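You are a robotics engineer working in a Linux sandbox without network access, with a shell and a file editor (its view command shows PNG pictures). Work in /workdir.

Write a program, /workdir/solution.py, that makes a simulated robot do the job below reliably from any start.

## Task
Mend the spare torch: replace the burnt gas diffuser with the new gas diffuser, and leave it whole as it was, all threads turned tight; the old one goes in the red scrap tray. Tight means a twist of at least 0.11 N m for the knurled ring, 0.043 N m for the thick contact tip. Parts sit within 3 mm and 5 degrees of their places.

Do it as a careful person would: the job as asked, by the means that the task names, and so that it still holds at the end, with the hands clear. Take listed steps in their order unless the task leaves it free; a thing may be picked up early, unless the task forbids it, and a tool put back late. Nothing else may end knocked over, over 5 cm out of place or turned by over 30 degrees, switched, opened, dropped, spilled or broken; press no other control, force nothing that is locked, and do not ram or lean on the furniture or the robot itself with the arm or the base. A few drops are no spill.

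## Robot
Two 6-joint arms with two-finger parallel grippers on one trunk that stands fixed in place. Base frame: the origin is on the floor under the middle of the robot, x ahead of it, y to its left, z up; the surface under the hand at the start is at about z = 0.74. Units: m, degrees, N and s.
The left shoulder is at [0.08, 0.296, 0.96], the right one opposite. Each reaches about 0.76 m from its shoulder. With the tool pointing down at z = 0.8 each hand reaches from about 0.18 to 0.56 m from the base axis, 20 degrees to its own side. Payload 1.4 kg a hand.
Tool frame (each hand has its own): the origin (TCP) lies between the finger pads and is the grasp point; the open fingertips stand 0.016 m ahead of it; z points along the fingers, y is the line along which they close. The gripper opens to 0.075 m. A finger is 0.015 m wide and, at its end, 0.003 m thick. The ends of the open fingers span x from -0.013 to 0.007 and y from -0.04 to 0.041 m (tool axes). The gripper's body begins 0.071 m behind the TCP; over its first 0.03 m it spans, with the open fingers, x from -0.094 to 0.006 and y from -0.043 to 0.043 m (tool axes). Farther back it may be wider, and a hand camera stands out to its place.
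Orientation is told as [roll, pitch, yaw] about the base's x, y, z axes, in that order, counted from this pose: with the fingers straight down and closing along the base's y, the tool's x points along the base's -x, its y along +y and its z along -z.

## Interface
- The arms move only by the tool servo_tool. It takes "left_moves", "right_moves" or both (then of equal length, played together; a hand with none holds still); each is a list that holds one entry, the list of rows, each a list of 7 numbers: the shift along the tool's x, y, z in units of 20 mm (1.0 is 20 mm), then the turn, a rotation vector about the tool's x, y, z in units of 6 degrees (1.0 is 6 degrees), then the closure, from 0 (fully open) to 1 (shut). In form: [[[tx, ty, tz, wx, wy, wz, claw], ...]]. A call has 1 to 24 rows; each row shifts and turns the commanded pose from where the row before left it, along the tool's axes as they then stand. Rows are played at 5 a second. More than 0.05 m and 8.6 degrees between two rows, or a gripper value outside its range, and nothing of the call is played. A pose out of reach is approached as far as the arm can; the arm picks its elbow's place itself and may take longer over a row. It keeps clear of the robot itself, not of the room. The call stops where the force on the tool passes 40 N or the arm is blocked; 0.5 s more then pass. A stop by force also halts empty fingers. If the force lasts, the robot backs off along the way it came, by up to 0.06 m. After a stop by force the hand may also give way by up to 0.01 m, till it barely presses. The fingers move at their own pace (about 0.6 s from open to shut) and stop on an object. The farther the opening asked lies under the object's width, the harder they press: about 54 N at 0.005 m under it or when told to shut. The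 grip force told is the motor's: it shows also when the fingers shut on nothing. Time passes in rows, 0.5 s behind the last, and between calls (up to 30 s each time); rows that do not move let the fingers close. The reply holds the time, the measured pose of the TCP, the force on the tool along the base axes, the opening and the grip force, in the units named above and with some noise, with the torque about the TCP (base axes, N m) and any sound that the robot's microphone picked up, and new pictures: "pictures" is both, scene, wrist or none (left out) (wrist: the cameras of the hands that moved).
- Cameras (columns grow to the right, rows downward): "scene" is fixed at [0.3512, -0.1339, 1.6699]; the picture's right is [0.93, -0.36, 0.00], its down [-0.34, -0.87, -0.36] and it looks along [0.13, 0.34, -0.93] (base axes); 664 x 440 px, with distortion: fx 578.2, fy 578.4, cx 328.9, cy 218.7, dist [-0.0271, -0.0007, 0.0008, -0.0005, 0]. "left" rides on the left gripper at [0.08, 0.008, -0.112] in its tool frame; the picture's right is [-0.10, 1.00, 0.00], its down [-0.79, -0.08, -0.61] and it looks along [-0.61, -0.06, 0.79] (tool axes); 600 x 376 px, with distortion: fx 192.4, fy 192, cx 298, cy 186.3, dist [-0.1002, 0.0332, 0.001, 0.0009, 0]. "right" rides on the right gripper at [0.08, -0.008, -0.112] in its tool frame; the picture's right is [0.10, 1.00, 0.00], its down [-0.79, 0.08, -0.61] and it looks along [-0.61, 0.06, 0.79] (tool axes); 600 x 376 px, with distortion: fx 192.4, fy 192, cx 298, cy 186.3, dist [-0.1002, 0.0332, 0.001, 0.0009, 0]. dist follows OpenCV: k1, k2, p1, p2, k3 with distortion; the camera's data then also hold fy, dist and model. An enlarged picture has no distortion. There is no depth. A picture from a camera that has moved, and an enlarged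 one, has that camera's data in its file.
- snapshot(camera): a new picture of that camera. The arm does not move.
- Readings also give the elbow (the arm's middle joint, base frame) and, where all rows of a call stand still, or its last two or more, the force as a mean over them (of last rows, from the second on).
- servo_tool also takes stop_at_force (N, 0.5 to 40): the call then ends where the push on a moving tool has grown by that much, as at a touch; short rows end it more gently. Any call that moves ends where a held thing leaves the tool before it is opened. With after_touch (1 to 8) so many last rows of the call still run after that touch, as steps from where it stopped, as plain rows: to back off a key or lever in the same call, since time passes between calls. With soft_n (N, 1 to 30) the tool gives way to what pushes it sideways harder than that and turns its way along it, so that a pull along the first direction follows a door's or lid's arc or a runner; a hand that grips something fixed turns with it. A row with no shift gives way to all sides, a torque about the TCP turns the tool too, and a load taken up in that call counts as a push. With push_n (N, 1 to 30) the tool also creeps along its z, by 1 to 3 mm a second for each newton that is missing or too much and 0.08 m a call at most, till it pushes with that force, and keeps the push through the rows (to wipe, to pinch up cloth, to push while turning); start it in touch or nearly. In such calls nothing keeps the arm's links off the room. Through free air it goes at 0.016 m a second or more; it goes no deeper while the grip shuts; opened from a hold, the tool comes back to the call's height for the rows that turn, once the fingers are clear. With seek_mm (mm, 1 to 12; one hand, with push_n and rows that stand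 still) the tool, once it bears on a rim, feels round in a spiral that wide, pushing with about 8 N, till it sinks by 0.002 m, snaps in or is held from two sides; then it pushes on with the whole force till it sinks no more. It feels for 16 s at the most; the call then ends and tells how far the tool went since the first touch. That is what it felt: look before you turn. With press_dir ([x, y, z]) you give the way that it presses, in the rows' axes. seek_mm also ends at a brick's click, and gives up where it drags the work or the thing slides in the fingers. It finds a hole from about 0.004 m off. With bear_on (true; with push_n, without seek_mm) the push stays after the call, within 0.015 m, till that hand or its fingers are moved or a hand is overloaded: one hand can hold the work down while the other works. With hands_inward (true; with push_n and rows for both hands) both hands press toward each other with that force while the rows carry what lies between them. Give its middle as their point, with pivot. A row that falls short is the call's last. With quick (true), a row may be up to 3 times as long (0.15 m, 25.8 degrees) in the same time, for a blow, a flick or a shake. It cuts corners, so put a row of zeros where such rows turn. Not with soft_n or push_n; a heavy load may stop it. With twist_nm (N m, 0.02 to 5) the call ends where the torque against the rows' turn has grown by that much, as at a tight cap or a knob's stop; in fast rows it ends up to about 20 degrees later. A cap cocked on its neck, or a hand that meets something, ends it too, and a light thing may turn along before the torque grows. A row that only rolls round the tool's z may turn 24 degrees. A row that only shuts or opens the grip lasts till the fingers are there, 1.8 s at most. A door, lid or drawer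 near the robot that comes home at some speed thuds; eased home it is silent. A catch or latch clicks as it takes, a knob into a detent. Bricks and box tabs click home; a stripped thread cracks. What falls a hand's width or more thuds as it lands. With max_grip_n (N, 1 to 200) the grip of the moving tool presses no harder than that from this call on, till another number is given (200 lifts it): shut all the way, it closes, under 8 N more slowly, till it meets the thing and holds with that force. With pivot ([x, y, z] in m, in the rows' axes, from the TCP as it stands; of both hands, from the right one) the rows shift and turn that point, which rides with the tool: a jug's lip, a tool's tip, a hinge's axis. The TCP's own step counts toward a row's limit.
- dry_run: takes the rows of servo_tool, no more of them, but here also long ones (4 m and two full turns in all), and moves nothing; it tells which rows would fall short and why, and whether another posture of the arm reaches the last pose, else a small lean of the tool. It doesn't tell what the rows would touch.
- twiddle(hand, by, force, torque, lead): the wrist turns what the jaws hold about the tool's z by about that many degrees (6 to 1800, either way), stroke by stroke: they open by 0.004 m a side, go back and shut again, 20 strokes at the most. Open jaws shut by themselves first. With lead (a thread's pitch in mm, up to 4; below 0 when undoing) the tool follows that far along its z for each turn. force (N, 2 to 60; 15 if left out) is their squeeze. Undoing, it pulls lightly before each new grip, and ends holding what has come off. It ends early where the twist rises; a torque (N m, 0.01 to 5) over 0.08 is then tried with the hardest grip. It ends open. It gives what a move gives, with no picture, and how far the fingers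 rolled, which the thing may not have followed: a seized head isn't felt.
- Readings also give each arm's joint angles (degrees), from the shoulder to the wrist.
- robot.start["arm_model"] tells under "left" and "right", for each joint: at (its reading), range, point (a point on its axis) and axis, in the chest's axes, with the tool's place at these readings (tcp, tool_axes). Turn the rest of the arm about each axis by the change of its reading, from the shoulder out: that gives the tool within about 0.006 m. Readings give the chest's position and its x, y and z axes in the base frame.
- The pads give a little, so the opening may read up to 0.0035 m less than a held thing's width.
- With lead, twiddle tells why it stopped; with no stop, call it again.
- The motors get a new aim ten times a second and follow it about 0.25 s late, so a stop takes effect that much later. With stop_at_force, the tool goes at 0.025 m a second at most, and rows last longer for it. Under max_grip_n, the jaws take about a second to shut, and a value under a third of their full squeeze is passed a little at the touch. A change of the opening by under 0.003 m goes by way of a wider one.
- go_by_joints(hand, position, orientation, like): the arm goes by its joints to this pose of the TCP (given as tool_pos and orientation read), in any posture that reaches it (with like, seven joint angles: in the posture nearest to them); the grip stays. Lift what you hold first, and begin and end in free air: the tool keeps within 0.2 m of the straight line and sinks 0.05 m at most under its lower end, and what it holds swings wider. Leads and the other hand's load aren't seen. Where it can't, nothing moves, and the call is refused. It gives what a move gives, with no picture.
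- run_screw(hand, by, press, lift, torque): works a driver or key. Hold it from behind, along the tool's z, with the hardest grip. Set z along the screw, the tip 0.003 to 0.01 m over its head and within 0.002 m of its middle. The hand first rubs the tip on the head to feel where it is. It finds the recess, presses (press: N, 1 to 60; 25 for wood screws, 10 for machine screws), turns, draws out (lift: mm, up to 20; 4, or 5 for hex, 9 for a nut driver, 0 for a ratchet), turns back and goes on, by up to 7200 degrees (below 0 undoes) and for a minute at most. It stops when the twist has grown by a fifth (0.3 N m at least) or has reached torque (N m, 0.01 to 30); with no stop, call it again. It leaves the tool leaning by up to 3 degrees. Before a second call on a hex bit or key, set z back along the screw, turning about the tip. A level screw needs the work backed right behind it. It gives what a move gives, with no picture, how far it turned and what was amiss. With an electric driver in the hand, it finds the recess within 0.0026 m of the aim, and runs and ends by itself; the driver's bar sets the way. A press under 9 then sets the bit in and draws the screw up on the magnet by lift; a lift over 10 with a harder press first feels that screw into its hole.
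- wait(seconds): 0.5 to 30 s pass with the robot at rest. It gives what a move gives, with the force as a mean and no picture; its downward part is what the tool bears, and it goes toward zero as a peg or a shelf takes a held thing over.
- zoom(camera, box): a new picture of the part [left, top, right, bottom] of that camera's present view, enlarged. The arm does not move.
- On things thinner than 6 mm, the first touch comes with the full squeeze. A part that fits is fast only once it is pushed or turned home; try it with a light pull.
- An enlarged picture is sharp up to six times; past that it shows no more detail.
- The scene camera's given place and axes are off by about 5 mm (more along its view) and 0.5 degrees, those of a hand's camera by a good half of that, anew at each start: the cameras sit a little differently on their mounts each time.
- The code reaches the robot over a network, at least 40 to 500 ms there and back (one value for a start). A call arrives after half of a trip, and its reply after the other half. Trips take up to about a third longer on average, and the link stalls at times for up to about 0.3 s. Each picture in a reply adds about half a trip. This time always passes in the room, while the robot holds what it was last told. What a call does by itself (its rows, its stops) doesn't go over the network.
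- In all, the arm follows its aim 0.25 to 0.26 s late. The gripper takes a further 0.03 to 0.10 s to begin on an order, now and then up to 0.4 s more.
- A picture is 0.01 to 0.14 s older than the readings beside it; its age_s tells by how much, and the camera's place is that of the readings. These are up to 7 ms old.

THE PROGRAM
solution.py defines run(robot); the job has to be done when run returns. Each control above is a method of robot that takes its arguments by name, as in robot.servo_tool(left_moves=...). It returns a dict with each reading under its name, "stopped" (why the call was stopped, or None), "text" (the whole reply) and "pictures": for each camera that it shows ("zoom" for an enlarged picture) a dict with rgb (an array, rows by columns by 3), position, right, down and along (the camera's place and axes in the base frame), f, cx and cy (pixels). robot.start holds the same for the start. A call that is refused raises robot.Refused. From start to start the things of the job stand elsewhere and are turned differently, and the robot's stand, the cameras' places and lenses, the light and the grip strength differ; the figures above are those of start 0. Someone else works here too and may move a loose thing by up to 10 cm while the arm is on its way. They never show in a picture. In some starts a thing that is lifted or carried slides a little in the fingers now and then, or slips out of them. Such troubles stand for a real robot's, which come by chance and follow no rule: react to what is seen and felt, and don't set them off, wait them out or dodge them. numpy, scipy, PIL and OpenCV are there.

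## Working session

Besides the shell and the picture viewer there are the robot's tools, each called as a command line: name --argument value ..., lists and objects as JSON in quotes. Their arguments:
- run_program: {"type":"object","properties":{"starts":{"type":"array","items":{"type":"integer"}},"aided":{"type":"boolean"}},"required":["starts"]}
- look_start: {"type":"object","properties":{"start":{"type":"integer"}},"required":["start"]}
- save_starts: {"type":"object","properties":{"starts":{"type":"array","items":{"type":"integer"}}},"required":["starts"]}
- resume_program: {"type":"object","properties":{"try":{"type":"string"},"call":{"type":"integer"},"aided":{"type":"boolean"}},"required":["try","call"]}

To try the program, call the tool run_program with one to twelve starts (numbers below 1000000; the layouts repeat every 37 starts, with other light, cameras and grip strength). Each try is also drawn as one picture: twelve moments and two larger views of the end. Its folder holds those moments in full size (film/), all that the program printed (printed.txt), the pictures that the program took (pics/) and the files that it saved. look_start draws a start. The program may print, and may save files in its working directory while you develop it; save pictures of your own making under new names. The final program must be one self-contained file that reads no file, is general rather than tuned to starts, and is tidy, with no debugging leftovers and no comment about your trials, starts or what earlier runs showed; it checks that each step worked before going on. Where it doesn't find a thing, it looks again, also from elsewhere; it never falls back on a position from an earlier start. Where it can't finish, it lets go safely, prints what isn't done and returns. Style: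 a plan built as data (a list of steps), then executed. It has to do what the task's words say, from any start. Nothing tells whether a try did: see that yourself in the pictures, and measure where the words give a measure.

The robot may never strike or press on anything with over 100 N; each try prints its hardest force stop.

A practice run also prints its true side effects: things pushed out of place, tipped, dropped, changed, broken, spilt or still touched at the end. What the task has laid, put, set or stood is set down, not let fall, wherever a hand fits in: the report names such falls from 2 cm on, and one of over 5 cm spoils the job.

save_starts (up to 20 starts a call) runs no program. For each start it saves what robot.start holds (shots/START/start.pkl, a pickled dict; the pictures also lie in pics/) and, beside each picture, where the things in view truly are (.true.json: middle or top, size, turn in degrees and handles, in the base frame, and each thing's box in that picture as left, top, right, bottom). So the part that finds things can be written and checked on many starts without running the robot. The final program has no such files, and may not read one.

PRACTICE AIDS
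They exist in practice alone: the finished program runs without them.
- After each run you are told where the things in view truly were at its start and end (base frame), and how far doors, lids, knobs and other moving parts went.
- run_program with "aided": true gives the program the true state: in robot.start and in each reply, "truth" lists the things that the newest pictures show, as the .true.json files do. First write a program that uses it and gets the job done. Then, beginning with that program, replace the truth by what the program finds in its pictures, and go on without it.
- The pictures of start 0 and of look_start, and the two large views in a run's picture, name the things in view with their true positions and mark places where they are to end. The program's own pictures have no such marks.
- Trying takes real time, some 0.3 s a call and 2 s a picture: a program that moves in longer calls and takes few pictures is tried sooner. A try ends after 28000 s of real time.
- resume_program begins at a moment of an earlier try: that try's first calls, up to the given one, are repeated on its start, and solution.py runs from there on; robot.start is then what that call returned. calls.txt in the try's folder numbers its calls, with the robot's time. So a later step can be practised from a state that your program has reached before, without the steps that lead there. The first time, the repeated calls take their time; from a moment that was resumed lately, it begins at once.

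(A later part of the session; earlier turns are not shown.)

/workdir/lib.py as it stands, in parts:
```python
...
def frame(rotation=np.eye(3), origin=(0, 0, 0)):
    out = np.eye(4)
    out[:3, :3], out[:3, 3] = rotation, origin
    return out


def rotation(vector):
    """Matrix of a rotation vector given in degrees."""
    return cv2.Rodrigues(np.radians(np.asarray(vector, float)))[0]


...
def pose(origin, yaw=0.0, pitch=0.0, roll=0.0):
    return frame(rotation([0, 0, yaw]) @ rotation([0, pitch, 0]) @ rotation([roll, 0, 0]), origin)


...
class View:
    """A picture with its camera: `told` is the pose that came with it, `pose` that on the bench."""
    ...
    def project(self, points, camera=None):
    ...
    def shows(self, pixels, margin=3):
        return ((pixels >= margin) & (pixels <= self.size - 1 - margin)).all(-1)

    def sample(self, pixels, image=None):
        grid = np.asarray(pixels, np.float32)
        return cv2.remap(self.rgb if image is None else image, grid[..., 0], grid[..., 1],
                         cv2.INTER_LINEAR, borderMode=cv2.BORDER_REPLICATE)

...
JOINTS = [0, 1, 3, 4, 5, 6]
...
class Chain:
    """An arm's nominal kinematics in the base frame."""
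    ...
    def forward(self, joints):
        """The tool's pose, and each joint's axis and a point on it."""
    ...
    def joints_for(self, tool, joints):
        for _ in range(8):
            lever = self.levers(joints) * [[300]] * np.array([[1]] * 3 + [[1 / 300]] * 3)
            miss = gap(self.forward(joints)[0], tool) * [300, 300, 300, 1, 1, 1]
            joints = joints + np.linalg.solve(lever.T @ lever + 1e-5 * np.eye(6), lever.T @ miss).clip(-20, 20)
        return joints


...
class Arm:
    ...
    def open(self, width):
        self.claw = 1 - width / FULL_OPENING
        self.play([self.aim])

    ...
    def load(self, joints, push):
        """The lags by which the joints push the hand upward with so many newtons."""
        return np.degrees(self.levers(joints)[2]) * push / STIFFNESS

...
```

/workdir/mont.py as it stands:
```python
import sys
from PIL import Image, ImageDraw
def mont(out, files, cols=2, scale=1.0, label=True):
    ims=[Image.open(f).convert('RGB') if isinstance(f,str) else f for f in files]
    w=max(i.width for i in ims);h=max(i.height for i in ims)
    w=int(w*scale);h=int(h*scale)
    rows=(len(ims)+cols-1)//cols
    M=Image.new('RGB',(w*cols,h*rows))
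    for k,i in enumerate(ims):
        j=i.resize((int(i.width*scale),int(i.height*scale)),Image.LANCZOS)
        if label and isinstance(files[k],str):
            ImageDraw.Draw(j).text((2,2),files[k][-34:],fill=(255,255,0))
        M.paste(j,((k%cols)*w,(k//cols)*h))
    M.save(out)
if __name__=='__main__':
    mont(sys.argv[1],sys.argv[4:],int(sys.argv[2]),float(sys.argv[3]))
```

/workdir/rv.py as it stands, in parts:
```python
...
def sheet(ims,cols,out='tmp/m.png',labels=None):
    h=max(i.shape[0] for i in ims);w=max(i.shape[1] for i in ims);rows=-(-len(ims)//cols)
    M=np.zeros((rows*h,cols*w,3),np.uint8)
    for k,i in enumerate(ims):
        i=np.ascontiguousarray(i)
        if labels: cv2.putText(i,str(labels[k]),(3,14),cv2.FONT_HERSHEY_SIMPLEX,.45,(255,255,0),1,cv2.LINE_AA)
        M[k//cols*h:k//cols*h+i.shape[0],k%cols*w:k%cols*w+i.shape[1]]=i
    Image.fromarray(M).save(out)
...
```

```bash
cd /workdir && cat > tmp/a2.py <<'E'
import pickle,glob,numpy as np,sys
sys.path.insert(0,'.')
from lib import *
def go(name,every):
    d=sorted(glob.glob('runs/'+name+'*'))[0]
    log=pickle.load(open(d+'/log.pkl','rb'));ch=Chain(log[0][2],'left');at=None;q=ch.home;last=np.zeros(3)
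    if len(sys.argv)>3:
        import io
        class U(pickle.Unpickler):
            def persistent_load(s,i): return None if i=='robot' else eval(i[4:])
        arm=U(open(sys.argv[3],'rb')).load();ch=arm.chain;q=arm.aim;at=ch.forward(q)[0]
    for i,(n,k,r) in enumerate(log):
        if n=='go_by_joints' and k['hand']=='left':
            ro,p,y=k['orientation'];at=pose(k['position'],y,p,ro)@np.diag([-1.,1,-1,1])
        elif n=='servo_tool' and at is not None:
            for row in k['left_moves'][0]: at=at@frame(rotation(np.array(row[3:6])*6),np.array(row[:3])*.02)
        else: continue
        read=np.array(r['left_joint angles'])[JOINTS]
        q=ch.joints_for(at,read);e=(np.array(r['left_elbow'])-ch.forward(q)[2][2])*1e3
        if i%every==0 or abs(e-last).max()>.4: print(i,n,'aim-elbow',e,'read-elbow',(np.array(r['left_elbow'])-ch.forward(read)[2][2])*1e3,'lag',q-read,k.get('left_moves',[[[0]]])[0][-1][-1],r['stopped'])
        last=e
go(sys.argv[1],int(sys.argv[2]))
E
python3 tmp/a2.py 014 15; echo; python3 tmp/a2.py 013 20 runs/012_start0/ck_ringon.pkl | head -50; echo;  python3 tmp/a2.py 010 30 runs/009_start0/ck_off2.pkl | head -50
```

```text
1 go_by_joints aim-elbow [-3.52  0.34  0.35] read-elbow [ 0.47  0.84 -1.42] lag [ 0.36  0.94 -1.46 -1.69 -0.24 -1.44] 0 None
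2 servo_tool aim-elbow [-6.41 -0.43  3.58] read-elbow [-1.93  0.05  1.62] lag [ 0.44  1.05 -0.76  1.13  0.83 -0.84] 0.0 None
3 servo_tool aim-elbow [-5.94  0.52  1.92] read-elbow [-0.18  1.   -0.59] lag [ 0.62  1.33 -0.56  1.23  1.14 -0.74] 0.0 None
4 servo_tool aim-elbow [-4.72 -0.58  1.9 ] read-elbow [ 0.61  0.1  -0.4 ] lag [ 0.47  1.25 -0.46  0.82  0.69 -0.74] 0.0 None
5 servo_tool aim-elbow [-8.08  1.77  3.32] read-elbow [-3.56  2.51  1.31] lag [ 0.34  1.07 -0.46  1.26  0.76 -0.74] 0.0 None
6 servo_tool aim-elbow [-5.19 -4.58  3.86] read-elbow [-0.4  -3.74  1.72] lag [ 0.33  1.14 -0.46  1.19  0.88 -0.74] 0.0 None
7 servo_tool aim-elbow [-3.03 -0.5   4.47] read-elbow [ 1.   -0.01  2.69] lag [ 0.37  0.95 -0.36  0.98  0.89 -0.74] 0.0 None
8 servo_tool aim-elbow [-4.52  1.88  2.78] read-elbow [-0.02  2.57  0.75] lag [ 0.35  1.07 -0.36  0.94  0.94 -0.74] 0.0 None
9 servo_tool aim-elbow [-5.32 -1.36  2.59] read-elbow [ 0.17 -0.47  0.16] lag [ 0.42  1.3  -0.36  1.18  0.83 -0.74] 0.0 None
10 servo_tool aim-elbow [-6.15 -0.78  0.99] read-elbow [-0.14  0.09 -1.69] lag [ 0.51  1.42 -0.36  0.9   0.91 -0.64] 0.0 None
11 servo_tool aim-elbow [-5.99 -0.18  1.59] read-elbow [-0.54  0.15 -0.72] lag [ 0.66  1.25 -0.36  1.37  0.93 -0.64] 0.0 None
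12 servo_tool aim-elbow [-6.48 -4.05  3.56] read-elbow [-0.98 -3.35  1.18] lag [ 0.5   1.29 -0.26  1.61  1.02 -0.64] 0.0 None
13 servo_tool aim-elbow [-5.96  0.95  5.17] read-elbow [-0.74  1.37  2.86] lag [ 0.58  1.21 -0.26  1.04  1.01 -0.64] 0.0 None
14 servo_tool aim-elbow [-7.11  0.15  3.29] read-elbow [-1.55  1.03  0.78] lag [ 0.42  1.32 -0.26  1.12  0.8  -0.64] 0.0 None
15 servo_tool aim-elbow [-7.88 -0.94  3.38] read-elbow [-1.02 -0.1   0.4 ] lag [ 0.63  1.61 -0.26  1.31  1.09 -0.64] 0.0 None
16 servo_tool aim-elbow [-5.97  0.46  3.33] read-elbow [-0.28  1.2   0.81] lag [ 0.51  1.34 -0.26  1.13  0.9  -0.64] 0.0 None
18 servo_tool aim-elbow [-6.94 -2.85  2.02] read-elbow [-2.43 -2.61  0.03] lag [ 0.55  1.04 -0.16  0.7   1.03 -0.64] 0.0 None
19 servo_tool aim-elbow [-8.37 -0.04  2.14] read-elbow [-2.43  0.68 -0.51] lag [ 0.54  1.4  -0.16  0.86  0.99 -0.64] 0.0 None
20 servo_tool aim-elbow [-7.2   1.78  4.82] read-elbow [-1.47  2.38  2.31] lag [ 0.58  1.33 -0.06  0.55  0.92 -0.64] 0.0 None
21 servo_tool aim-elbow [-6.28 -0.44  1.77] read-elbow [-0.46  0.08 -0.76] lag [ 0.61  1.35 -0.06  0.89  1.07 -0.64] 0.0 None
22 servo_tool aim-elbow [-4.92 -1.39  2.44] read-elbow [-0.21 -1.11  0.41] lag [ 0.57  1.08 -0.06  0.49  1.07 -0.54] 0.0 None
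23 servo_tool aim-elbow [-7.47 -1.26  1.21] read-elbow [-1.09 -0.26 -1.58] lag [ 0.49  1.51 -0.06  0.76  1.06 -0.54] 0.0 None
24 servo_tool aim-elbow [-7.26 -0.03  3.95] read-elbow [-0.59  1.17  0.98] lag [ 0.45  1.59 -0.06  1.01  0.84 -0.64] 0.0 None
25 servo_tool aim-elbow [-5.68 -2.63  2.94] read-elbow [ 0.67 -1.29  0.1 ] lag [ 0.34  1.53 -0.06  0.83  0.68 -0.54] 0.0 None
26 servo_tool aim-elbow [-7.95 -0.94  6.11] read-elbow [-2.08 -0.14  3.49] lag [ 0.5   1.38 -0.06  0.5   0.86 -0.54] 0.0 None
27 servo_tool aim-elbow [-10.16  -0.04   3.03] read-elbow [-3.34  1.23  0.02] lag [ 0.47  1.63  0.04  0.8   0.89 -0.54] 0.0 None
28 servo_tool aim-elbow [-4.77  1.02  2.35] read-elbow [ 0.91  1.7  -0.1 ] lag [ 0.53  1.33  0.04  0.78  0.81 -0.54] 0.0 None
29 servo_tool aim-elbow [-5.61  0.49  1.22] read-elbow [ 0.59  1.06 -1.51] lag [ 0.65  1.44  0.04  0.58  1.08 -0.54] 0.0 None
30 servo_tool aim-elbow [-8.52 -0.18  2.57] read-elbow [-2.4   0.73 -0.14] lag [ 0.49  1.45  0.04  0.71  0.94 -0.54] 0.0 None
31 servo_tool aim-elbow [-6.33  1.38  2.76] read-elbow [-0.07  2.56 -0.08] lag [ 0.39  1.5   0.04  0.66  0.87 -0.54] 0.0 None
32 servo_tool aim-elbow [-8.63 -1.42  2.24] read-elbow [-2.52 -0.7  -0.4 ] lag [ 0.58  1.43  0.04  0.82  1.21 -0.54] 0.0 None
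33 servo_tool aim-elbow [-8.44 -1.46  3.12] read-elbow [-2.51 -0.84  0.49] lag [ 0.6   1.38  0.04  1.01  0.99 -0.54] 0.0 None
34 servo_tool aim-elbow [-3.56  1.63  0.49] read-elbow [ 3.29  2.41 -2.44] lag [ 0.67  1.59  0.04  0.7   1.06 -0.54] 0.0 None
35 servo_tool aim-elbow [-6.33 -1.34  0.29] read-elbow [-0.37 -0.4  -2.36] lag [ 0.45  1.42  0.04  0.74  1.06 -0.54] 0.0 None
36 servo_tool aim-elbow [-6.5  -0.98  2.01] read-elbow [-0.2   0.43 -0.84] lag [ 0.31  1.53  0.04  0.9   0.96 -0.44] 0.0 None
37 servo_tool aim-elbow [-6.61 -1.75  0.37] read-elbow [ 0.36 -0.67 -2.68] lag [ 0.57  1.65  0.04  0.88  1.06 -0.44] 0.0 None
38 servo_tool aim-elbow [-8.09 -0.85  1.5 ] read-elbow [-1.22  0.1  -1.5 ] lag [ 0.58  1.62  0.04  0.93  1.06 -0.44] 0.0 None
39 servo_tool aim-elbow [-5.71 -2.03  4.66] read-elbow [ 1.03 -1.09  1.76] lag [ 0.6   1.58  0.04  0.77  1.05 -0.44] 0.0 None
40 servo_tool aim-elbow [-7.19 -0.34  4.16] read-elbow [-0.85  0.5   1.4 ] lag [ 0.56  1.49  0.04  0.67  1.17 -0.44] 0.0 None
41 servo_tool aim-elbow [-5.91 -1.68  3.58] read-elbow [ 0.46 -0.69  0.76] lag [ 0.52  1.51  0.04  0.68  1.04 -0.44] 0.0 None
42 servo_tool aim-elbow [-8.83 -1.09  3.3 ] read-elbow [-2.01  0.13  0.22] lag [ 0.47  1.63  0.04  0.69  0.93 -0.44] 0.0 None
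43 servo_tool aim-elbow [-8.97 -2.42  3.32] read-elbow [-0.79 -0.5  -0.4 ] lag [ 0.35  1.99  0.04  0.91  0.72 -0.44] 0.0 None
44 servo_tool aim-elbow [-4.27  0.57  2.4 ] read-elbow [ 1.13  1.29 -0.01] lag [ 0.46  1.28  0.04  0.52  1.01 -0.44] 0.0 None
45 servo_tool aim-elbow [-6.58 -1.31  2.62] read-elbow [-0.33 -0.35 -0.18] lag [ 0.48  1.48  0.04  0.9   0.81 -0.44] 0.0 None
46 servo_tool aim-elbow [-6.19 -0.05  3.12] read-elbow [0.02 0.95 0.38] lag [ 0.48  1.47  0.14  0.75  0.85 -0.44] 0.0 None
47 servo_tool aim-elbow [-7.2  -2.74  4.02] read-elbow [-0.8  -1.54  1.12] lag [ 0.41  1.54  0.04  0.56  0.84 -0.44] 0.0 None
48 servo_tool aim-elbow [-11.92  -0.63   3.43] read-elbow [-4.82  0.44  0.32] lag [ 0.57  1.68  0.14  0.88  0.96 -0.44] 0.0 None
49 servo_tool aim-elbow [-6.72  3.8   4.51] read-elbow [0.04 5.11 1.5 ] lag [ 0.41  1.62  0.04  0.95  0.91 -0.44] 0.0 None
50 servo_tool aim-elbow [-5.4   1.58  1.9 ] read-elbow [ 0.62  2.23 -0.68] lag [ 0.6   1.4   0.04  0.8   1.03 -0.44] 0.0 None
51 servo_tool aim-elbow [-9.08  0.84  3.59] read-elbow [-1.01  2.17  0.04] lag [ 0.61  1.91  0.04  1.43  1.08 -0.44] 0.0 None
52 servo_tool aim-elbow [-5.67  0.66  4.68] read-elbow [1.51 1.9  1.5 ] lag [ 0.5   1.71  0.04  0.77  0.94 -0.44] 0.0 None
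53 servo_tool aim-elbow [-4.98 -0.17  3.46] read-elbow [2.22 0.92 0.26] lag [ 0.58  1.7   0.04  0.63  0.76 -0.34] 0.0 None
54 servo_tool aim-elbow [-4.23 -1.17  3.75] read-elbow [ 2.62 -0.51  0.8 ] lag [ 0.71  1.59  0.04  0.67  1.13 -0.34] 0.0 None
55 servo_tool aim-elbow [-8.4  -2.17  1.94] read-elbow [-1.37 -1.34 -1.16] lag [ 0.67  1.64  0.04  0.69  1.14 -0.44] 0.0 None
56 servo_tool aim-elbow [-7.63  0.48  2.87] read-elbow [-0.71  1.03 -0.08] lag [ 0.78  1.6   0.04  0.62  1.19 -0.34] 0.0 None
57 servo_tool aim-elbow [-7.31 -0.06  3.77] read-elbow [0.76 0.99 0.31] lag [ 0.73  1.89  0.04  0.94  1.05 -0.34] 0.0 None
58 servo_tool aim-elbow [-7.74 -1.45  2.04] read-elbow [ 0.65 -0.09 -1.64] lag [ 0.63  1.99  0.04  1.28  0.97 -0.34] 0.0 None
59 servo_tool aim-elbow [-8.2   0.06  3.69] read-elbow [-0.68  0.99  0.4 ] lag [ 0.69  1.76  0.04  1.1   1.15 -0.34] 0.0 None
60 servo_tool aim-elbow [-6.42  0.15  0.85] read-elbow [ 0.52  1.34 -2.28] lag [ 0.5   1.65  0.04  0.9   0.87 -0.34] 0.0 None
61 servo_tool aim-elbow [-4.84  1.98  2.55] read-elbow [ 1.86  3.03 -0.38] lag [ 0.54  1.58  0.04  0.89  0.77 -0.34] 0.0 None
62 servo_tool aim-elbow [-6.65 -2.14  1.59] read-elbow [-0.16 -1.48 -1.24] lag [ 0.65  1.51  0.04  0.62  1.04 -0.34] 0.0 None
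63 servo_tool aim-elbow [-7.53  2.19  3.55] read-elbow [-1.79  3.4   1.  ] lag [ 0.31  1.38  0.04  0.74  0.8  -0.34] 0.0 None
64 servo_tool aim-elbow [-5.04 -1.59  4.45] read-elbow [ 2.22 -0.05  1.18] lag [ 0.4   1.75  0.04  1.58  0.76 -0.34] 0.0 None
65 servo_tool aim-elbow [-8.59  1.24  1.43] read-elbow [-1.01  2.27 -1.86] lag [ 0.67  1.78  0.04  1.05  1.19 -0.34] 0.0 None
66 servo_tool aim-elbow [-10.05   1.24   2.07] read-elbow [-1.08  2.47 -1.86] lag [ 0.77  2.11  0.04  0.87  1.15 -0.34] 0.0 None
67 servo_tool aim-elbow [-4.93  0.19  3.47] read-elbow [2.07 1.23 0.36] lag [ 0.56  1.66  0.04  0.71  0.94 -0.34] 0.0 None
68 servo_tool aim-elbow [-6.15  0.72  0.99] read-elbow [ 0.18  1.67 -1.76] lag [ 0.51  1.49  0.04  0.39  1.   -0.34] 0.0 None
69 servo_tool aim-elbow [-5.6  -1.63  1.86] read-elbow [ 2.    0.03 -1.47] lag [ 0.42  1.82  0.14  0.3   0.87 -0.34] 0.0 None
70 servo_tool aim-elbow [-8.27 -3.68  3.19] read-elbow [-1.25 -1.9  -0.  ] lag [ 0.26  1.71  0.04  0.47  0.73 -0.34] 0.0 None
71 servo_tool aim-elbow [-3.16 -2.01  4.  ] read-elbow [ 3.16 -0.73  1.12] lag [ 0.35  1.52  0.14  0.08  0.81 -0.34] 0.0 None
72 servo_tool aim-elbow [-1.82 -2.26  3.45] read-elbow [ 3.23 -0.94  1.12] lag [ 0.16  1.24  0.14  0.42  1.05 -0.34] 0.0 None
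75 servo_tool aim-elbow [-1.82 -2.26  3.45] read-elbow [ 3.3  -1.14  1.12] lag [ 0.26  1.24  0.04  1.15  1.32 -0.34] 0.0 None
79 servo_tool aim-elbow [-4.92 -0.56  4.65] read-elbow [-0.27  0.63  2.51] lag [ 0.16  1.14  0.04  0.64  0.69 -0.34] 0.0 None
80 servo_tool aim-elbow [-3.62  0.74  4.85] read-elbow [1.1  1.72 2.71] lag [ 0.26  1.14  0.04  0.4   1.12 -0.24] 0.0 None
82 servo_tool aim-elbow [-4.42 -2.96  3.05] read-elbow [ 0.23 -1.77  0.91] lag [ 0.16  1.14  0.04  0.94  1.02 -0.24] 0.0 None
86 servo_tool aim-elbow [-3.72  1.84  5.45] read-elbow [0.6  2.69 3.49] lag [ 0.26  1.04  0.04  0.48  1.23 -0.24] 0.0 None
87 servo_tool aim-elbow [-5.32 -1.46  0.35] read-elbow [-1.07 -0.41 -1.61] lag [ 0.16  1.04  0.04  0.8   0.96 -0.24] 0.0 None
88 servo_tool aim-elbow [-3.22 -3.76  0.05] read-elbow [ 1.17 -3.12 -1.91] lag [ 0.36  1.04  0.04  0.83  1.31 -0.24] 0.0 None
89 servo_tool aim-elbow [-4.62 -1.46  2.15] read-elbow [-0.3  -0.61  0.19] lag [ 0.26  1.04  0.04  0.33  0.99 -0.24] 0.0 None
90 servo_tool aim-elbow [-3.32 -4.36  2.85] read-elbow [ 1.07 -3.72  0.89] lag [ 0.36  1.04  0.04  1.04  1.15 -0.24] 0.0 None
92 servo_tool aim-elbow [-6.42 -1.46  2.25] read-elbow [-2.5  -0.75  0.48] lag [ 0.26  0.94  0.04  0.93  0.82 -0.24] 0.0 None
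94 servo_tool aim-elbow [-2.02  1.14  2.95] read-elbow [1.9  1.85 1.18] lag [ 0.26  0.94  0.04  0.53  0.99 -0.24] 0.0 None
96 servo_tool aim-elbow [-0.62 -0.96  2.55] read-elbow [ 3.3  -0.25  0.78] lag [ 0.26  0.94  0.04  0.61  0.73 -0.24] 0.0 None
103 servo_tool aim-elbow [-3.92  2.54 -0.45] read-elbow [-0.4   3.11 -2.04] lag [ 0.26  0.84  0.14  0.53  0.66 -0.14] 0.0 None
105 servo_tool aim-elbow [-3.92  2.54 -0.45] read-elbow [-0.72  2.77 -1.85] lag [ 0.36  0.74  0.24  0.33  0.82 -0.14] 0.0 None

1 servo_tool aim-elbow [-8.44 -1.47  6.02] read-elbow [-1.6  -0.14  1.99] lag [-0.26  1.74  1.53 -2.82 -0.99  1.01] 0.573333333 None
2 servo_tool aim-elbow [-8.68 -1.8   3.91] read-elbow [-1.39 -0.39 -0.52] lag [-0.27  1.87  1.15 -2.02 -1.    1.01] 0.573333333 None
3 servo_tool aim-elbow [-6.08  1.2   7.31] read-elbow [0.84 2.31 3.11] lag [-0.17  1.77  0.95 -1.62 -0.8   1.01] 0.626666667 None
6 servo_tool aim-elbow [-10.81  -0.06   5.46] read-elbow [-2.3   0.47 -0.43] lag [ 0.06  2.25  0.49 -1.36 -0.16  0.94] 0.626666667 None
8 servo_tool aim-elbow [-6.75  2.21  3.01] read-elbow [-0.34  2.15 -1.57] lag [ 0.2   1.71 -0.26 -1.71 -0.08  0.36] 0.626666667 None
11 servo_tool aim-elbow [-0.26  2.52 -1.65] read-elbow [ 0.07  1.89 -1.83] lag [ 0.22  0.07 -0.38 -0.44 -0.08  0.32] 0.626666667 None
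15 servo_tool aim-elbow [ 2.64  1.54 -5.13] read-elbow [-2.82 -0.56 -1.76] lag [ 0.62 -1.42 -0.97  0.49  0.77 -0.57] 1.0 None
16 servo_tool aim-elbow [-8.05  6.06  1.54] read-elbow [-2.72  3.25 -2.08] lag [ 0.53  1.49 -0.6   0.45 -0.89 -0.87] 1.0 None
19 servo_tool aim-elbow [-5.22  5.2   2.87] read-elbow [-0.05  2.38 -0.74] lag [ 0.52  1.46  0.71 -1.52  0.67 -0.96] 1.0 None
21 servo_tool aim-elbow [-3.66  4.02  1.69] read-elbow [ 1.5   2.41 -1.77] lag [ 0.12  1.39 -0.07 -2.08  0.83 -0.64] 1.0 None
22 servo_tool aim-elbow [-5.78  2.77  5.04] read-elbow [0.85 0.87 0.66] lag [ 0.1   1.77 -0.07 -1.6  -0.12 -0.53] 1.0 None
24 servo_tool aim-elbow [-7.07  1.27  5.04] read-elbow [-0.56 -0.07  0.8 ] lag [-0.09  1.71 -0.05  0.76 -1.01 -0.6 ] 1.0 None
25 servo_tool aim-elbow [-7.01  1.44  4.09] read-elbow [ 0.65 -0.48 -0.92] lag [ 0.01  2.03 -0.06 -0.33  0.61 -0.8 ] 1.0 None
26 servo_tool aim-elbow [-6.78 -0.54  1.87] read-elbow [-0.58 -2.3  -2.26] lag [ 0.08  1.66 -0.06  0.75  0.6   0.37] 1.0 None
28 servo_tool aim-elbow [-10.3    3.73   3.22] read-elbow [-2.64  1.89 -2.1 ] lag [-0.02  2.06 -0.04 -0.23 -0.27 -0.36] 1.0 None
30 servo_tool aim-elbow [ 4.67 -2.2  -1.18] read-elbow [-0.67  0.34  2.33] lag [-0.45 -1.47  1.73 -2.68 -1.27  0.52] 1.0 None
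33 servo_tool aim-elbow [-8.76  0.4   6.21] read-elbow [-0.84  0.09  1.11] lag [-0.62  2.01  0.06  0.13 -1.21  1.53] 1.0 None
34 servo_tool aim-elbow [10.63 -3.81 -2.96] read-elbow [ 2.09 -1.85  2.32] lag [ 0.15 -2.22 -1.8   1.99 -0.    0.65] 1.0 None
35 servo_tool aim-elbow [-3.36 -0.7   4.41] read-elbow [ 3.74 -1.07 -0.19] lag [-0.52  1.81  0.36 -0.27 -1.01  1.43] 1.0 None
36 servo_tool aim-elbow [-9.66  0.3   6.81] read-elbow [-2.11  0.1   1.96] lag [-0.62  1.91  0.46 -0.07 -1.01  1.53] 0.653333333 None
37 servo_tool aim-elbow [-5.49  0.95  2.38] read-elbow [-2.27  1.75  0.56] lag [-0.56  0.75 -2.69  4.31 -1.75  0.67] 0.653333333 None
38 servo_tool aim-elbow [-3.33  2.63  3.01] read-elbow [0.14 3.67 1.11] lag [-0.66  0.8  -2.26  2.29 -1.36  1.17] 0.653333333 None
40 servo_tool aim-elbow [-2.16  3.15  5.62] read-elbow [1.65 1.17 3.17] lag [ 0.28  1.06 -2.51  3.35 -1.76  2.97] 1.0 None
41 servo_tool aim-elbow [-3.26  1.75  4.72] read-elbow [ 0.48 -0.48  2.27] lag [ 0.38  1.06 -2.51  3.45 -1.86  3.07] 0.653333333 None
42 servo_tool aim-elbow [-2.39 -3.63 -0.14] read-elbow [ 0.76 -2.17 -1.69] lag [-0.81  0.68 -2.39  4.12 -0.13  0.54] 0.653333333 None
43 servo_tool aim-elbow [-13.72   2.91   8.53] read-elbow [-0.54  0.07  0.46] lag [-0.11  3.41 -3.82  4.21 -0.26  0.84] 0.653333333 None
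44 servo_tool aim-elbow [-15.49  -0.78   5.08] read-elbow [-1.86 -1.81 -3.13] lag [-0.75  3.43 -3.73  4.07 -0.26  1.75] 0.653333333 None
45 servo_tool aim-elbow [-16.37  -0.88   5.63] read-elbow [-1.92 -2.06 -3.13] lag [-0.76  3.65 -4.22  4.19 -0.26  2.09] 0.653333333 None
46 servo_tool aim-elbow [-11.32   1.26  10.55] read-elbow [ 3.36 -0.37  1.57] lag [-0.61  3.73 -4.65  4.69 -0.23  2.13] 0.653333333 None
47 servo_tool aim-elbow [-15.18   2.5    7.34] read-elbow [-0.66 -0.51 -1.73] lag [-0.15  3.77 -3.89  4.1  -1.65  2.15] 0.653333333 None
48 servo_tool aim-elbow [-15.1    4.52   8.5 ] read-elbow [-1.01  3.3  -0.15] lag [-0.7   3.57 -3.79  4.19 -1.59  2.27] 0.653333333 None
49 servo_tool aim-elbow [-11.4    6.61  10.26] read-elbow [2.18 3.86 1.68] lag [-0.16  3.54 -4.04  4.25 -1.88  2.3 ] 0.653333333 None
50 servo_tool aim-elbow [-12.09   4.28  10.36] read-elbow [2.51 3.51 1.45] lag [-0.9   3.68 -4.26  4.47 -1.85  2.32] 0.653333333 None
52 servo_tool aim-elbow [-6.04  3.89  3.06] read-elbow [-0.78  1.93 -0.19] lag [ 0.11  1.41 -2.55  4.37 -1.84  3.24] 1.0 None
54 servo_tool aim-elbow [-6.78  1.05  4.39] read-elbow [-2.01  1.64  1.79] lag [-0.61  1.14 -2.6   4.29 -0.63  0.5 ] 0.653333333 None
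55 servo_tool aim-elbow [-14.91   2.76  13.43] read-elbow [ 0.21 -0.88  3.87] lag [-0.05  3.96 -4.27  4.33 -1.96  0.77] 0.653333333 None
56 servo_tool aim-elbow [-17.45  -0.39  10.46] read-elbow [-1.52 -1.36  0.77] lag [-0.94  4.01 -4.44  4.37 -1.79  1.77] 0.653333333 None
57 servo_tool aim-elbow [-14.89   0.94   7.82] read-elbow [ 0.96 -0.77 -1.93] lag [-0.67  4.04 -4.54  4.58 -0.57  1.93] 0.653333333 None
58 servo_tool aim-elbow [-17.03   0.03   9.26] read-elbow [-2.2  -2.88 -0.08] lag [-0.2   3.85 -4.32  4.37 -1.84  1.96] 0.653333333 None
60 servo_tool aim-elbow [-17.21   0.3    9.42] read-elbow [-2.53 -2.53  0.15] lag [-0.23  3.82 -4.53  4.35 -1.75  2.16] 0.653333333 None
61 servo_tool aim-elbow [-13.22   1.95  10.45] read-elbow [ 1.47 -1.03  1.15] lag [-0.18  3.83 -4.29  4.31 -0.57  2.19] 0.653333333 None
64 servo_tool aim-elbow [-5.81  1.92  4.24] read-elbow [ 0.36 -0.37  0.41] lag [ 0.14  1.65 -2.71  4.38 -1.58  2.98] 1.0 None
66 servo_tool aim-elbow [-5.01  3.43  4.51] read-elbow [0.47 2.32 1.29] lag [-0.03  1.4  -2.49  4.22 -1.61  0.39] 0.653333333 None
67 servo_tool aim-elbow [-13.38   4.83   6.19] read-elbow [ 1.16  0.94 -3.15] lag [ 0.11  3.84 -4.22  4.01 -1.59  1.08] 0.653333333 None
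68 servo_tool aim-elbow [-17.3    0.32  11.91] read-elbow [-1.89 -0.59  2.45] lag [-0.91  3.89 -4.36  4.29 -0.65  2.06] 0.653333333 None
69 servo_tool aim-elbow [-14.8    0.06   9.33] read-elbow [ 0.55 -1.24 -0.15] lag [-0.77  3.9  -4.31  4.24 -0.49  2.12] 0.653333333 None
70 servo_tool aim-elbow [-11.9    4.12  11.97] read-elbow [3.23 1.53 2.45] lag [-0.35  3.92 -4.17  4.3  -0.51  2.28] 0.653333333 None
71 servo_tool aim-elbow [-16.64   1.38  11.32] read-elbow [-1.21 -0.2   1.75] lag [-0.67  3.93 -2.3   4.85 -0.61  2.31] 0.653333333 None
72 servo_tool aim-elbow [-16.21   2.95   8.87] read-elbow [-1.19 -0.09 -0.65] lag [-0.17  3.91 -4.32  4.37 -1.66  2.33] 0.653333333 None
74 servo_tool aim-elbow [-15.04   0.23   5.93] read-elbow [-0.78 -1.13 -2.96] lag [-0.66  3.64 -2.71  4.3  -0.59  2.58] 0.653333333 None

1 servo_tool aim-elbow [-5.64 -3.24  2.6 ] read-elbow [ 0.76 -2.08 -1.25] lag [-0.2   1.64  0.55 -1.32  0.74  0.13] 1.0 None
4 servo_tool aim-elbow [-8.49  1.68  4.54] read-elbow [-2.09  0.53  0.47] lag [ 0.58  1.63  0.24 -0.94 -0.79  0.89] 1.0 None
6 servo_tool aim-elbow [-6.51 -3.    6.22] read-elbow [ 0.27 -2.96  1.82] lag [ 0.19  1.75 -0.52 -1.41 -0.74  0.35] 1.0 None
7 servo_tool aim-elbow [-3.81  2.24  0.49] read-elbow [ 2.44  0.43 -3.49] lag [ 0.8   1.58 -0.52 -1.61  1.14  0.36] 1.0 None
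8 servo_tool aim-elbow [-0.79  1.86  0.14] read-elbow [-0.95  1.39  0.26] lag [ 0.16 -0.05 -0.45 -1.53  0.1   1.06] 1.0 None
10 servo_tool aim-elbow [-6.65  2.43  3.01] read-elbow [-0.36  2.33 -1.09] lag [ 0.21  1.62 -0.52 -1.52  0.09 -0.64] 1.0 None
11 servo_tool aim-elbow [ 0.06  3.05 -1.39] read-elbow [ 0.03  2.37 -1.34] lag [ 0.24 -0.02 -0.41 -0.22  0.16 -0.99] 1.0 None
14 servo_tool aim-elbow [-8.09  0.17  4.25] read-elbow [-1.31  0.05 -0.34] lag [ 0.24  1.77 -0.57 -0.04  0.12  0.04] 1.0 None
16 servo_tool aim-elbow [-5.67  0.83  4.81] read-elbow [ 1.13 -0.78  0.19] lag [ 0.71  1.76  0.64 -1.91  0.97 -0.66] 1.0 None
19 servo_tool aim-elbow [0.33 2.06 2.39] read-elbow [0.13 1.76 2.53] lag [ 0.1  -0.06 -0.55 -0.06 -0.03  0.18] 1.0 None
23 servo_tool aim-elbow [-4.59  5.74  2.1 ] read-elbow [ 0.13  1.98 -1.42] lag [ 0.79  1.44 -1.14  0.84 -0.64 -0.23] 0.653333333 None
24 servo_tool aim-elbow [-6.73  1.91  7.38] read-elbow [-1.46 -1.47  3.56] lag [ 0.59  1.55  0.81 -1.62 -0.74  1.03] 0.653333333 None
27 servo_tool aim-elbow [-4.78  4.69  5.47] read-elbow [1.29 1.02 0.85] lag [ 0.58  1.8   0.45 -1.2   0.93  0.96] 0.573333333 None
29 servo_tool aim-elbow [-5.05  2.22  4.53] read-elbow [0.74 0.23 0.41] lag [ 0.08  1.6  -0.35 -1.36 -0.73  0.76] 0.573333333 None
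30 servo_tool aim-elbow [-8.36  5.15  5.97] read-elbow [-1.06  0.54  0.41] lag [ 0.77  2.18 -0.33 -1.23  0.96  0.62] 0.573333333 None
31 servo_tool aim-elbow [-6.05  2.75  8.08] read-elbow [-0.88 -0.63  4.06] lag [ 0.58  1.56 -0.37  0.68  0.1   0.66] 0.573333333 None
32 servo_tool aim-elbow [-5.79  5.1   7.36] read-elbow [0.69 1.32 2.45] lag [ 0.58  1.91 -0.32 -1.12  0.05  0.66] 0.573333333 None
33 servo_tool aim-elbow [-5.34  2.15  5.66] read-elbow [ 2.12 -0.31  0.4 ] lag [ 0.07  2.05 -0.35  1.14 -0.81  0.66] 0.573333333 None
34 servo_tool aim-elbow [-9.76  2.47  5.64] read-elbow [-2.74 -1.7   0.3 ] lag [ 0.64  2.08 -0.31  1.25  1.1   0.68] 0.573333333 None
35 servo_tool aim-elbow [-5.26  4.21  4.76] read-elbow [0.49 0.56 0.31] lag [ 0.61  1.72 -0.33  0.97  0.08  0.66] 0.573333333 None
36 servo_tool aim-elbow [1.15 2.2  0.21] read-elbow [0.77 0.17 0.06] lag [ 0.72  0.06 -0.32 -1.61  0.08  0.69] 0.573333333 None
39 servo_tool aim-elbow [-0.25 -0.32  0.4 ] read-elbow [ 0.26 -0.72  0.  ] lag [ 0.08  0.16 -0.31 -1.22 -0.03  0.67] 0.573333333 None
40 servo_tool aim-elbow [-9.77  5.25  5.71] read-elbow [-2.    1.33 -0.05] lag [ 0.48  2.24 -0.38 -0.16  0.04  1.08] 0.573333333 None
41 servo_tool aim-elbow [-6.71  2.47  4.61] read-elbow [-0.95  0.68  0.51] lag [ 0.01  1.58 -0.36  0.87  0.88  0.59] 0.573333333 None
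42 servo_tool aim-elbow [-8.29  0.37  2.01] read-elbow [-1.26 -2.04 -3.  ] lag [ 0.09  1.95 -0.35 -1.49 -0.85  0.63] 0.573333333 None
43 servo_tool aim-elbow [-4.97  2.89  2.31] read-elbow [ 0.3   1.32 -1.43] lag [-0.01  1.44 -0.24 -0.33 -0.92 -0.24] 0.573333333 None
44 servo_tool aim-elbow [-4.11  1.85  5.68] read-elbow [ 2.57 -0.23  0.96] lag [ 0.01  1.83 -0.32 -0.2   0.06 -0.44] 0.573333333 None
45 servo_tool aim-elbow [-5.07  4.87  5.94] read-elbow [0.48 2.73 1.91] lag [ 0.15  1.56 -0.33 -1.74  1.12  0.37] 0.573333333 None
47 servo_tool aim-elbow [-5.8   2.02  2.85] read-elbow [ 1.63 -0.13 -2.35] lag [-0.03  2.02 -0.31 -1.54  0.06 -0.4 ] 0.573333333 None
48 servo_tool aim-elbow [-9.34  3.37  6.21] read-elbow [-2.98  1.41  1.71] lag [ 0.01  1.74 -0.3  -1.95  0.96  0.28] 0.573333333 None
49 servo_tool aim-elbow [-0.06  1.89 -0.22] read-elbow [ 0.29  1.9  -0.44] lag [-0.04  0.09 -0.21 -1.43 -1.04  0.21] 0.573333333 None
50 servo_tool aim-elbow [-1.07  3.48  2.52] read-elbow [-0.71  3.3   2.26] lag [ 0.03  0.1  -0.28  0.73  0.05 -0.53] 0.573333333 None
52 servo_tool aim-elbow [-3.    2.13  1.93] read-elbow [-2.61  2.    1.66] lag [ 0.01  0.11 -0.31 -1.23 -0.9   0.27] 0.573333333 None
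60 servo_tool aim-elbow [-3.07  1.84  1.91] read-elbow [-2.69  1.72  1.66] lag [ 0.    0.1  -0.34 -1.53 -0.03  1.11] 1.0 None
63 servo_tool aim-elbow [ 0.17 -0.96  0.51] read-elbow [ 1.16 -0.11  0.  ] lag [-0.36  0.2  -0.34  0.57 -0.39 -1.24] 1.0 None
66 servo_tool aim-elbow [ 7.88 -1.42 -3.56] read-elbow [-0.5   0.38  1.75] lag [ 0.06 -2.19 -2.04  2.29  0.02  0.1 ] 1.0 None
67 servo_tool aim-elbow [ 1.17  0.74 -1.59] read-elbow [ 2.16  1.59 -2.1 ] lag [-0.36  0.2  -0.34  0.47 -0.39 -1.14] 1.0 None
69 servo_tool aim-elbow [1.46 2.97 1.12] read-elbow [1.24 1.16 0.9 ] lag [ 0.63  0.08 -0.32  0.89 -0.69  1.13] 0.573333333 None
71 servo_tool aim-elbow [-4.57  0.15  2.53] read-elbow [-4.08  0.76  2.3 ] lag [-0.25  0.09 -0.29  0.26 -0.5  -1.26] 1.0 None
74 servo_tool aim-elbow [10.46 -2.25 -1.74] read-elbow [ 1.96 -0.35  3.65] lag [ 0.03 -2.22 -2.01  2.17 -0.01  0.1 ] 1.0 None
75 servo_tool aim-elbow [-1.07  0.05 -1.17] read-elbow [-0.58  0.66 -1.4 ] lag [-0.25  0.09 -0.29  0.26 -0.5  -1.06] 1.0 None
77 servo_tool aim-elbow [-1.01  2.27  1.34] read-elbow [-1.36  0.46  1.2 ] lag [ 0.64  0.05 -0.23  0.56 -0.66  1.34] 0.573333333 None
79 servo_tool aim-elbow [-2.16 -0.7   0.83] read-elbow [-1.44 -0.15  0.45] lag [-0.25  0.15 -0.34  0.06 -0.29 -1.24] 1.0 None
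82 servo_tool aim-elbow [ 7.85 -0.08 -3.9 ] read-elbow [-0.18  1.58  1.15] lag [ 0.08 -2.09 -2.1   2.31  0.03  0.18] 1.0 None
83 servo_tool aim-elbow [-1.76  0.7   1.83] read-elbow [-1.04  1.25  1.45] lag [-0.25  0.15 -0.34  0.06 -0.29 -0.94] 1.0 None
85 servo_tool aim-elbow [-1.08  0.82  0.03] read-elbow [-1.31 -0.78 -0.15] lag [ 0.56  0.07 -0.31  0.5  -0.7   1.24] 0.573333333 None
87 servo_tool aim-elbow [ 0.74 -0.98  3.63] read-elbow [ 1.41 -0.36  3.3 ] lag [-0.27  0.13 -0.24 -0.22 -0.58 -1.24] 1.0 None
90 servo_tool aim-elbow [ 8.35 -5.18 -6.28] read-elbow [ 0.05 -3.37 -1.05] lag [ 0.06 -2.17 -2.06  2.25  0.06  0.1 ] 1.0 None
91 servo_tool aim-elbow [-1.46 -0.98 -0.67] read-elbow [-0.79 -0.36 -1.  ] lag [-0.27  0.13 -0.24 -0.22 -0.58 -1.04] 1.0 None
93 servo_tool aim-elbow [0.   3.95 3.  ] read-elbow [-0.3   1.96  2.8 ] lag [ 0.7   0.08 -0.34  0.41 -0.59  1.43] 0.573333333 NoneTraceback (most recent call last):
  File "/workdir/tmp/a2.py", line 22, in <module>
    go(sys.argv[1],int(sys.argv[2]))
    ~~^^^^^^^^^^^^^^^^^^^^^^^^^^^^^^
  File "/workdir/tmp/a2.py", line 20, in go
    if i%every==0 or abs(e-last).max()>.4: print(i,n,'aim-elbow',e,'read-elbow',(np.array(r['left_elbow'])-ch.forward(read)[2][2])*1e3,'lag',q-read,k.get('left_moves',[[[0]]])[0][-1][-1],r['stopped'])
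                                           ~~~~~^^^^^^^^^^^^^^^^^^^^^^^^^^^^^^^^^^^^^^^^^^^^^^^^^^^^^^^^^^^^^^^^^^^^^^^^^^^^^^^^^^^^^^^^^^^^^^^^^^^^^^^^^^^^^^^^^^^^^^^^^^^^^^^^^^^^^^^^^^^^^^^^^^^^^^^^
BrokenPipeError: [Errno 32] Broken pipe
Traceback (most recent call last):
  File "/workdir/tmp/a2.py", line 22, in <module>
    go(sys.argv[1],int(sys.argv[2]))
    ~~^^^^^^^^^^^^^^^^^^^^^^^^^^^^^^
  File "/workdir/tmp/a2.py", line 20, in go
    if i%every==0 or abs(e-last).max()>.4: print(i,n,'aim-elbow',e,'read-elbow',(np.array(r['left_elbow'])-ch.forward(read)[2][2])*1e3,'lag',q-read,k.get('left_moves',[[[0]]])[0][-1][-1],r['stopped'])
                                           ~~~~~^^^^^^^^^^^^^^^^^^^^^^^^^^^^^^^^^^^^^^^^^^^^^^^^^^^^^^^^^^^^^^^^^^^^^^^^^^^^^^^^^^^^^^^^^^^^^^^^^^^^^^^^^^^^^^^^^^^^^^^^^^^^^^^^^^^^^^^^^^^^^^^^^^^^^^^^
BrokenPipeError: [Errno 32] Broken pipe
```

```bash
cd /workdir && ls runs/015_start38/pics; python3 mont.py tmp/m.png 4 0.62 $(for d in runs/015_*; do ls $d/pics/*scene.png | tail -1; done)
```

```text
000_left.json
000_left.png
000_right.json
000_right.png
000_scene.json
000_scene.png
003_scene.json
003_scene.png
004_zoom.json
004_zoom.png
005_zoom.json
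005_zoom.png
```

View /workdir/tmp/m.png

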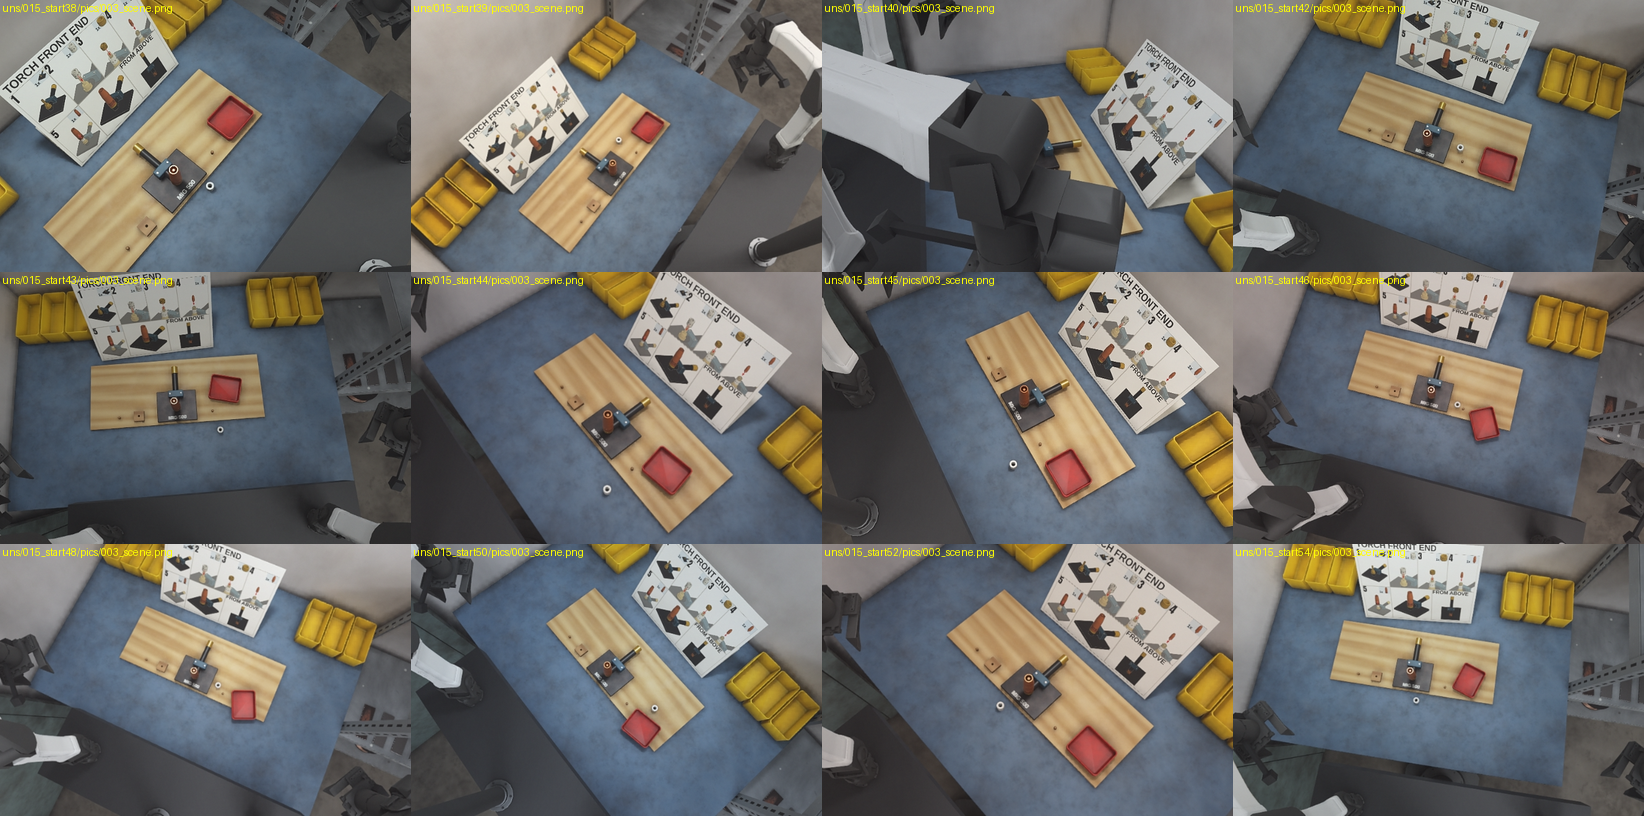

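```bash
cd /workdir && cat > tmp/a3.py <<'E'
import sys;sys.path.insert(0,'.')
from rv import *
for s in range(20):
    st=pickle.load(open('shots/%d/start.pkl'%s,'rb'));p=st['pictures']['scene'];print(s,np.array(p['position']),round(p['f']),np.array(st['left_tool_pos']),np.array(st['right_tool_pos']))
ims=[]
for d in sorted(glob.glob('runs/015*')):
    v=View(load(d+'/pics/003_scene.png'));log=pickle.load(open(d+'/log.pkl','rb'));o=[t for t in log[3][2]['truth'] if t['name']=='copper nozzle'][0]['centre']
    print(d,v.told[:3,3],v.focal[0])
    if d[-2:] in('39','43','46','50'):
        g=np.stack(np.meshgrid(np.arange(.5,-.6,-.0025),np.arange(.9,-1.0,-.0025),[-.01],indexing='ij'),-1)[:,:,0]+[o[0],o[1],.75];px=v.project(g)
        im=(v.sample(px)*v.shows(px)[...,None]).astype(np.uint8);im[::40,::4]=255;im[::4,::40]=255;ims.append(im)
sheet(ims,2)
E
python3 tmp/a3.py
```

```text
0 [ 0.35 -0.13  1.67] 578 [0.32 0.24 0.99] [ 0.27 -0.03  0.99]
1 [0.3  0.06 1.73] 371 [0.29 0.17 0.99] [ 0.26 -0.06  0.99]
2 [0.22 0.01 1.72] 578 [0.31 0.12 0.99] [ 0.3  -0.16  1.02]
3 [0.28 0.31 1.74] 578 [0.25 0.48 0.99] [ 0.27 -0.07  0.99]
4 [0.28 0.25 1.74] 578 [0.33 0.22 0.99] [ 0.27 -0.04  0.99]
5 [0.23 0.33 1.73] 578 [0.24 0.48 0.99] [ 0.31 -0.12  0.99]
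6 [ 0.15 -0.04  1.71] 447 [0.3  0.15 0.99] [ 0.26 -0.09  0.99]
7 [0.35 0.08 1.75] 495 [0.31 0.12 0.99] [ 0.31 -0.13  0.99]
8 [ 0.26 -0.49  1.58] 578 [0.3  0.16 0.99] [ 0.27 -0.07  0.99]
9 [0.14 0.22 1.71] 578 [0.3  0.26 0.99] [ 0.27 -0.06  0.99]
10 [0.23 0.06 1.73] 479 [0.33 0.22 0.99] [ 0.27 -0.03  0.99]
11 [0.14 0.07 1.71] 562 [0.3  0.15 1.03] [ 0.31 -0.11  0.99]
12 [ 0.29 -0.28  1.7 ] 567 [0.29 0.17 0.99] [ 0.26 -0.08  0.99]
13 [0.12 0.06 2.06] 578 [0.29 0.17 0.99] [ 0.31 -0.13  0.99]
14 [0.26 0.2  1.71] 562 [0.32 0.23 0.99] [ 0.31 -0.11  0.99]
15 [ 0.32 -0.13  1.71] 578 [0.34 0.29 0.99] [ 0.27 -0.03  0.99]
16 [0.23 0.12 1.73] 498 [0.31 0.25 1.03] [ 0.27 -0.04  0.99]
17 [0.21 0.14 1.71] 485 [0.28 0.28 0.99] [ 0.27 -0.04  0.99]
18 [0.16 0.31 2.07] 578 [0.33 0.22 0.99] [ 0.26 -0.08  0.99]
19 [0.23 0.   1.77] 430 [0.3  0.15 0.99] [ 0.31 -0.12  0.99]
runs/015_start38 [0.24 0.24 1.68] 578.2
runs/015_start39 [0.23 0.4  2.02] 578.2
runs/015_start40 [ 0.26 -0.63  1.39] 557.7
runs/015_start42 [ 0.19 -0.02  1.71] 481.8
runs/015_start43 [0.23 0.03 1.74] 452.5
runs/015_start44 [ 0.27 -0.27  1.7 ] 578.2
runs/015_start45 [ 0.25 -0.26  1.71] 558.8
runs/015_start46 [0.28 0.1  1.75] 443.0
runs/015_start48 [ 0.3  -0.01  1.75] 423.3
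runs/015_start50 [ 0.3  -0.12  1.73] 456.0
runs/015_start52 [ 0.28 -0.03  1.72] 578.2
runs/015_start54 [0.31 0.09 1.74] 429.9
```

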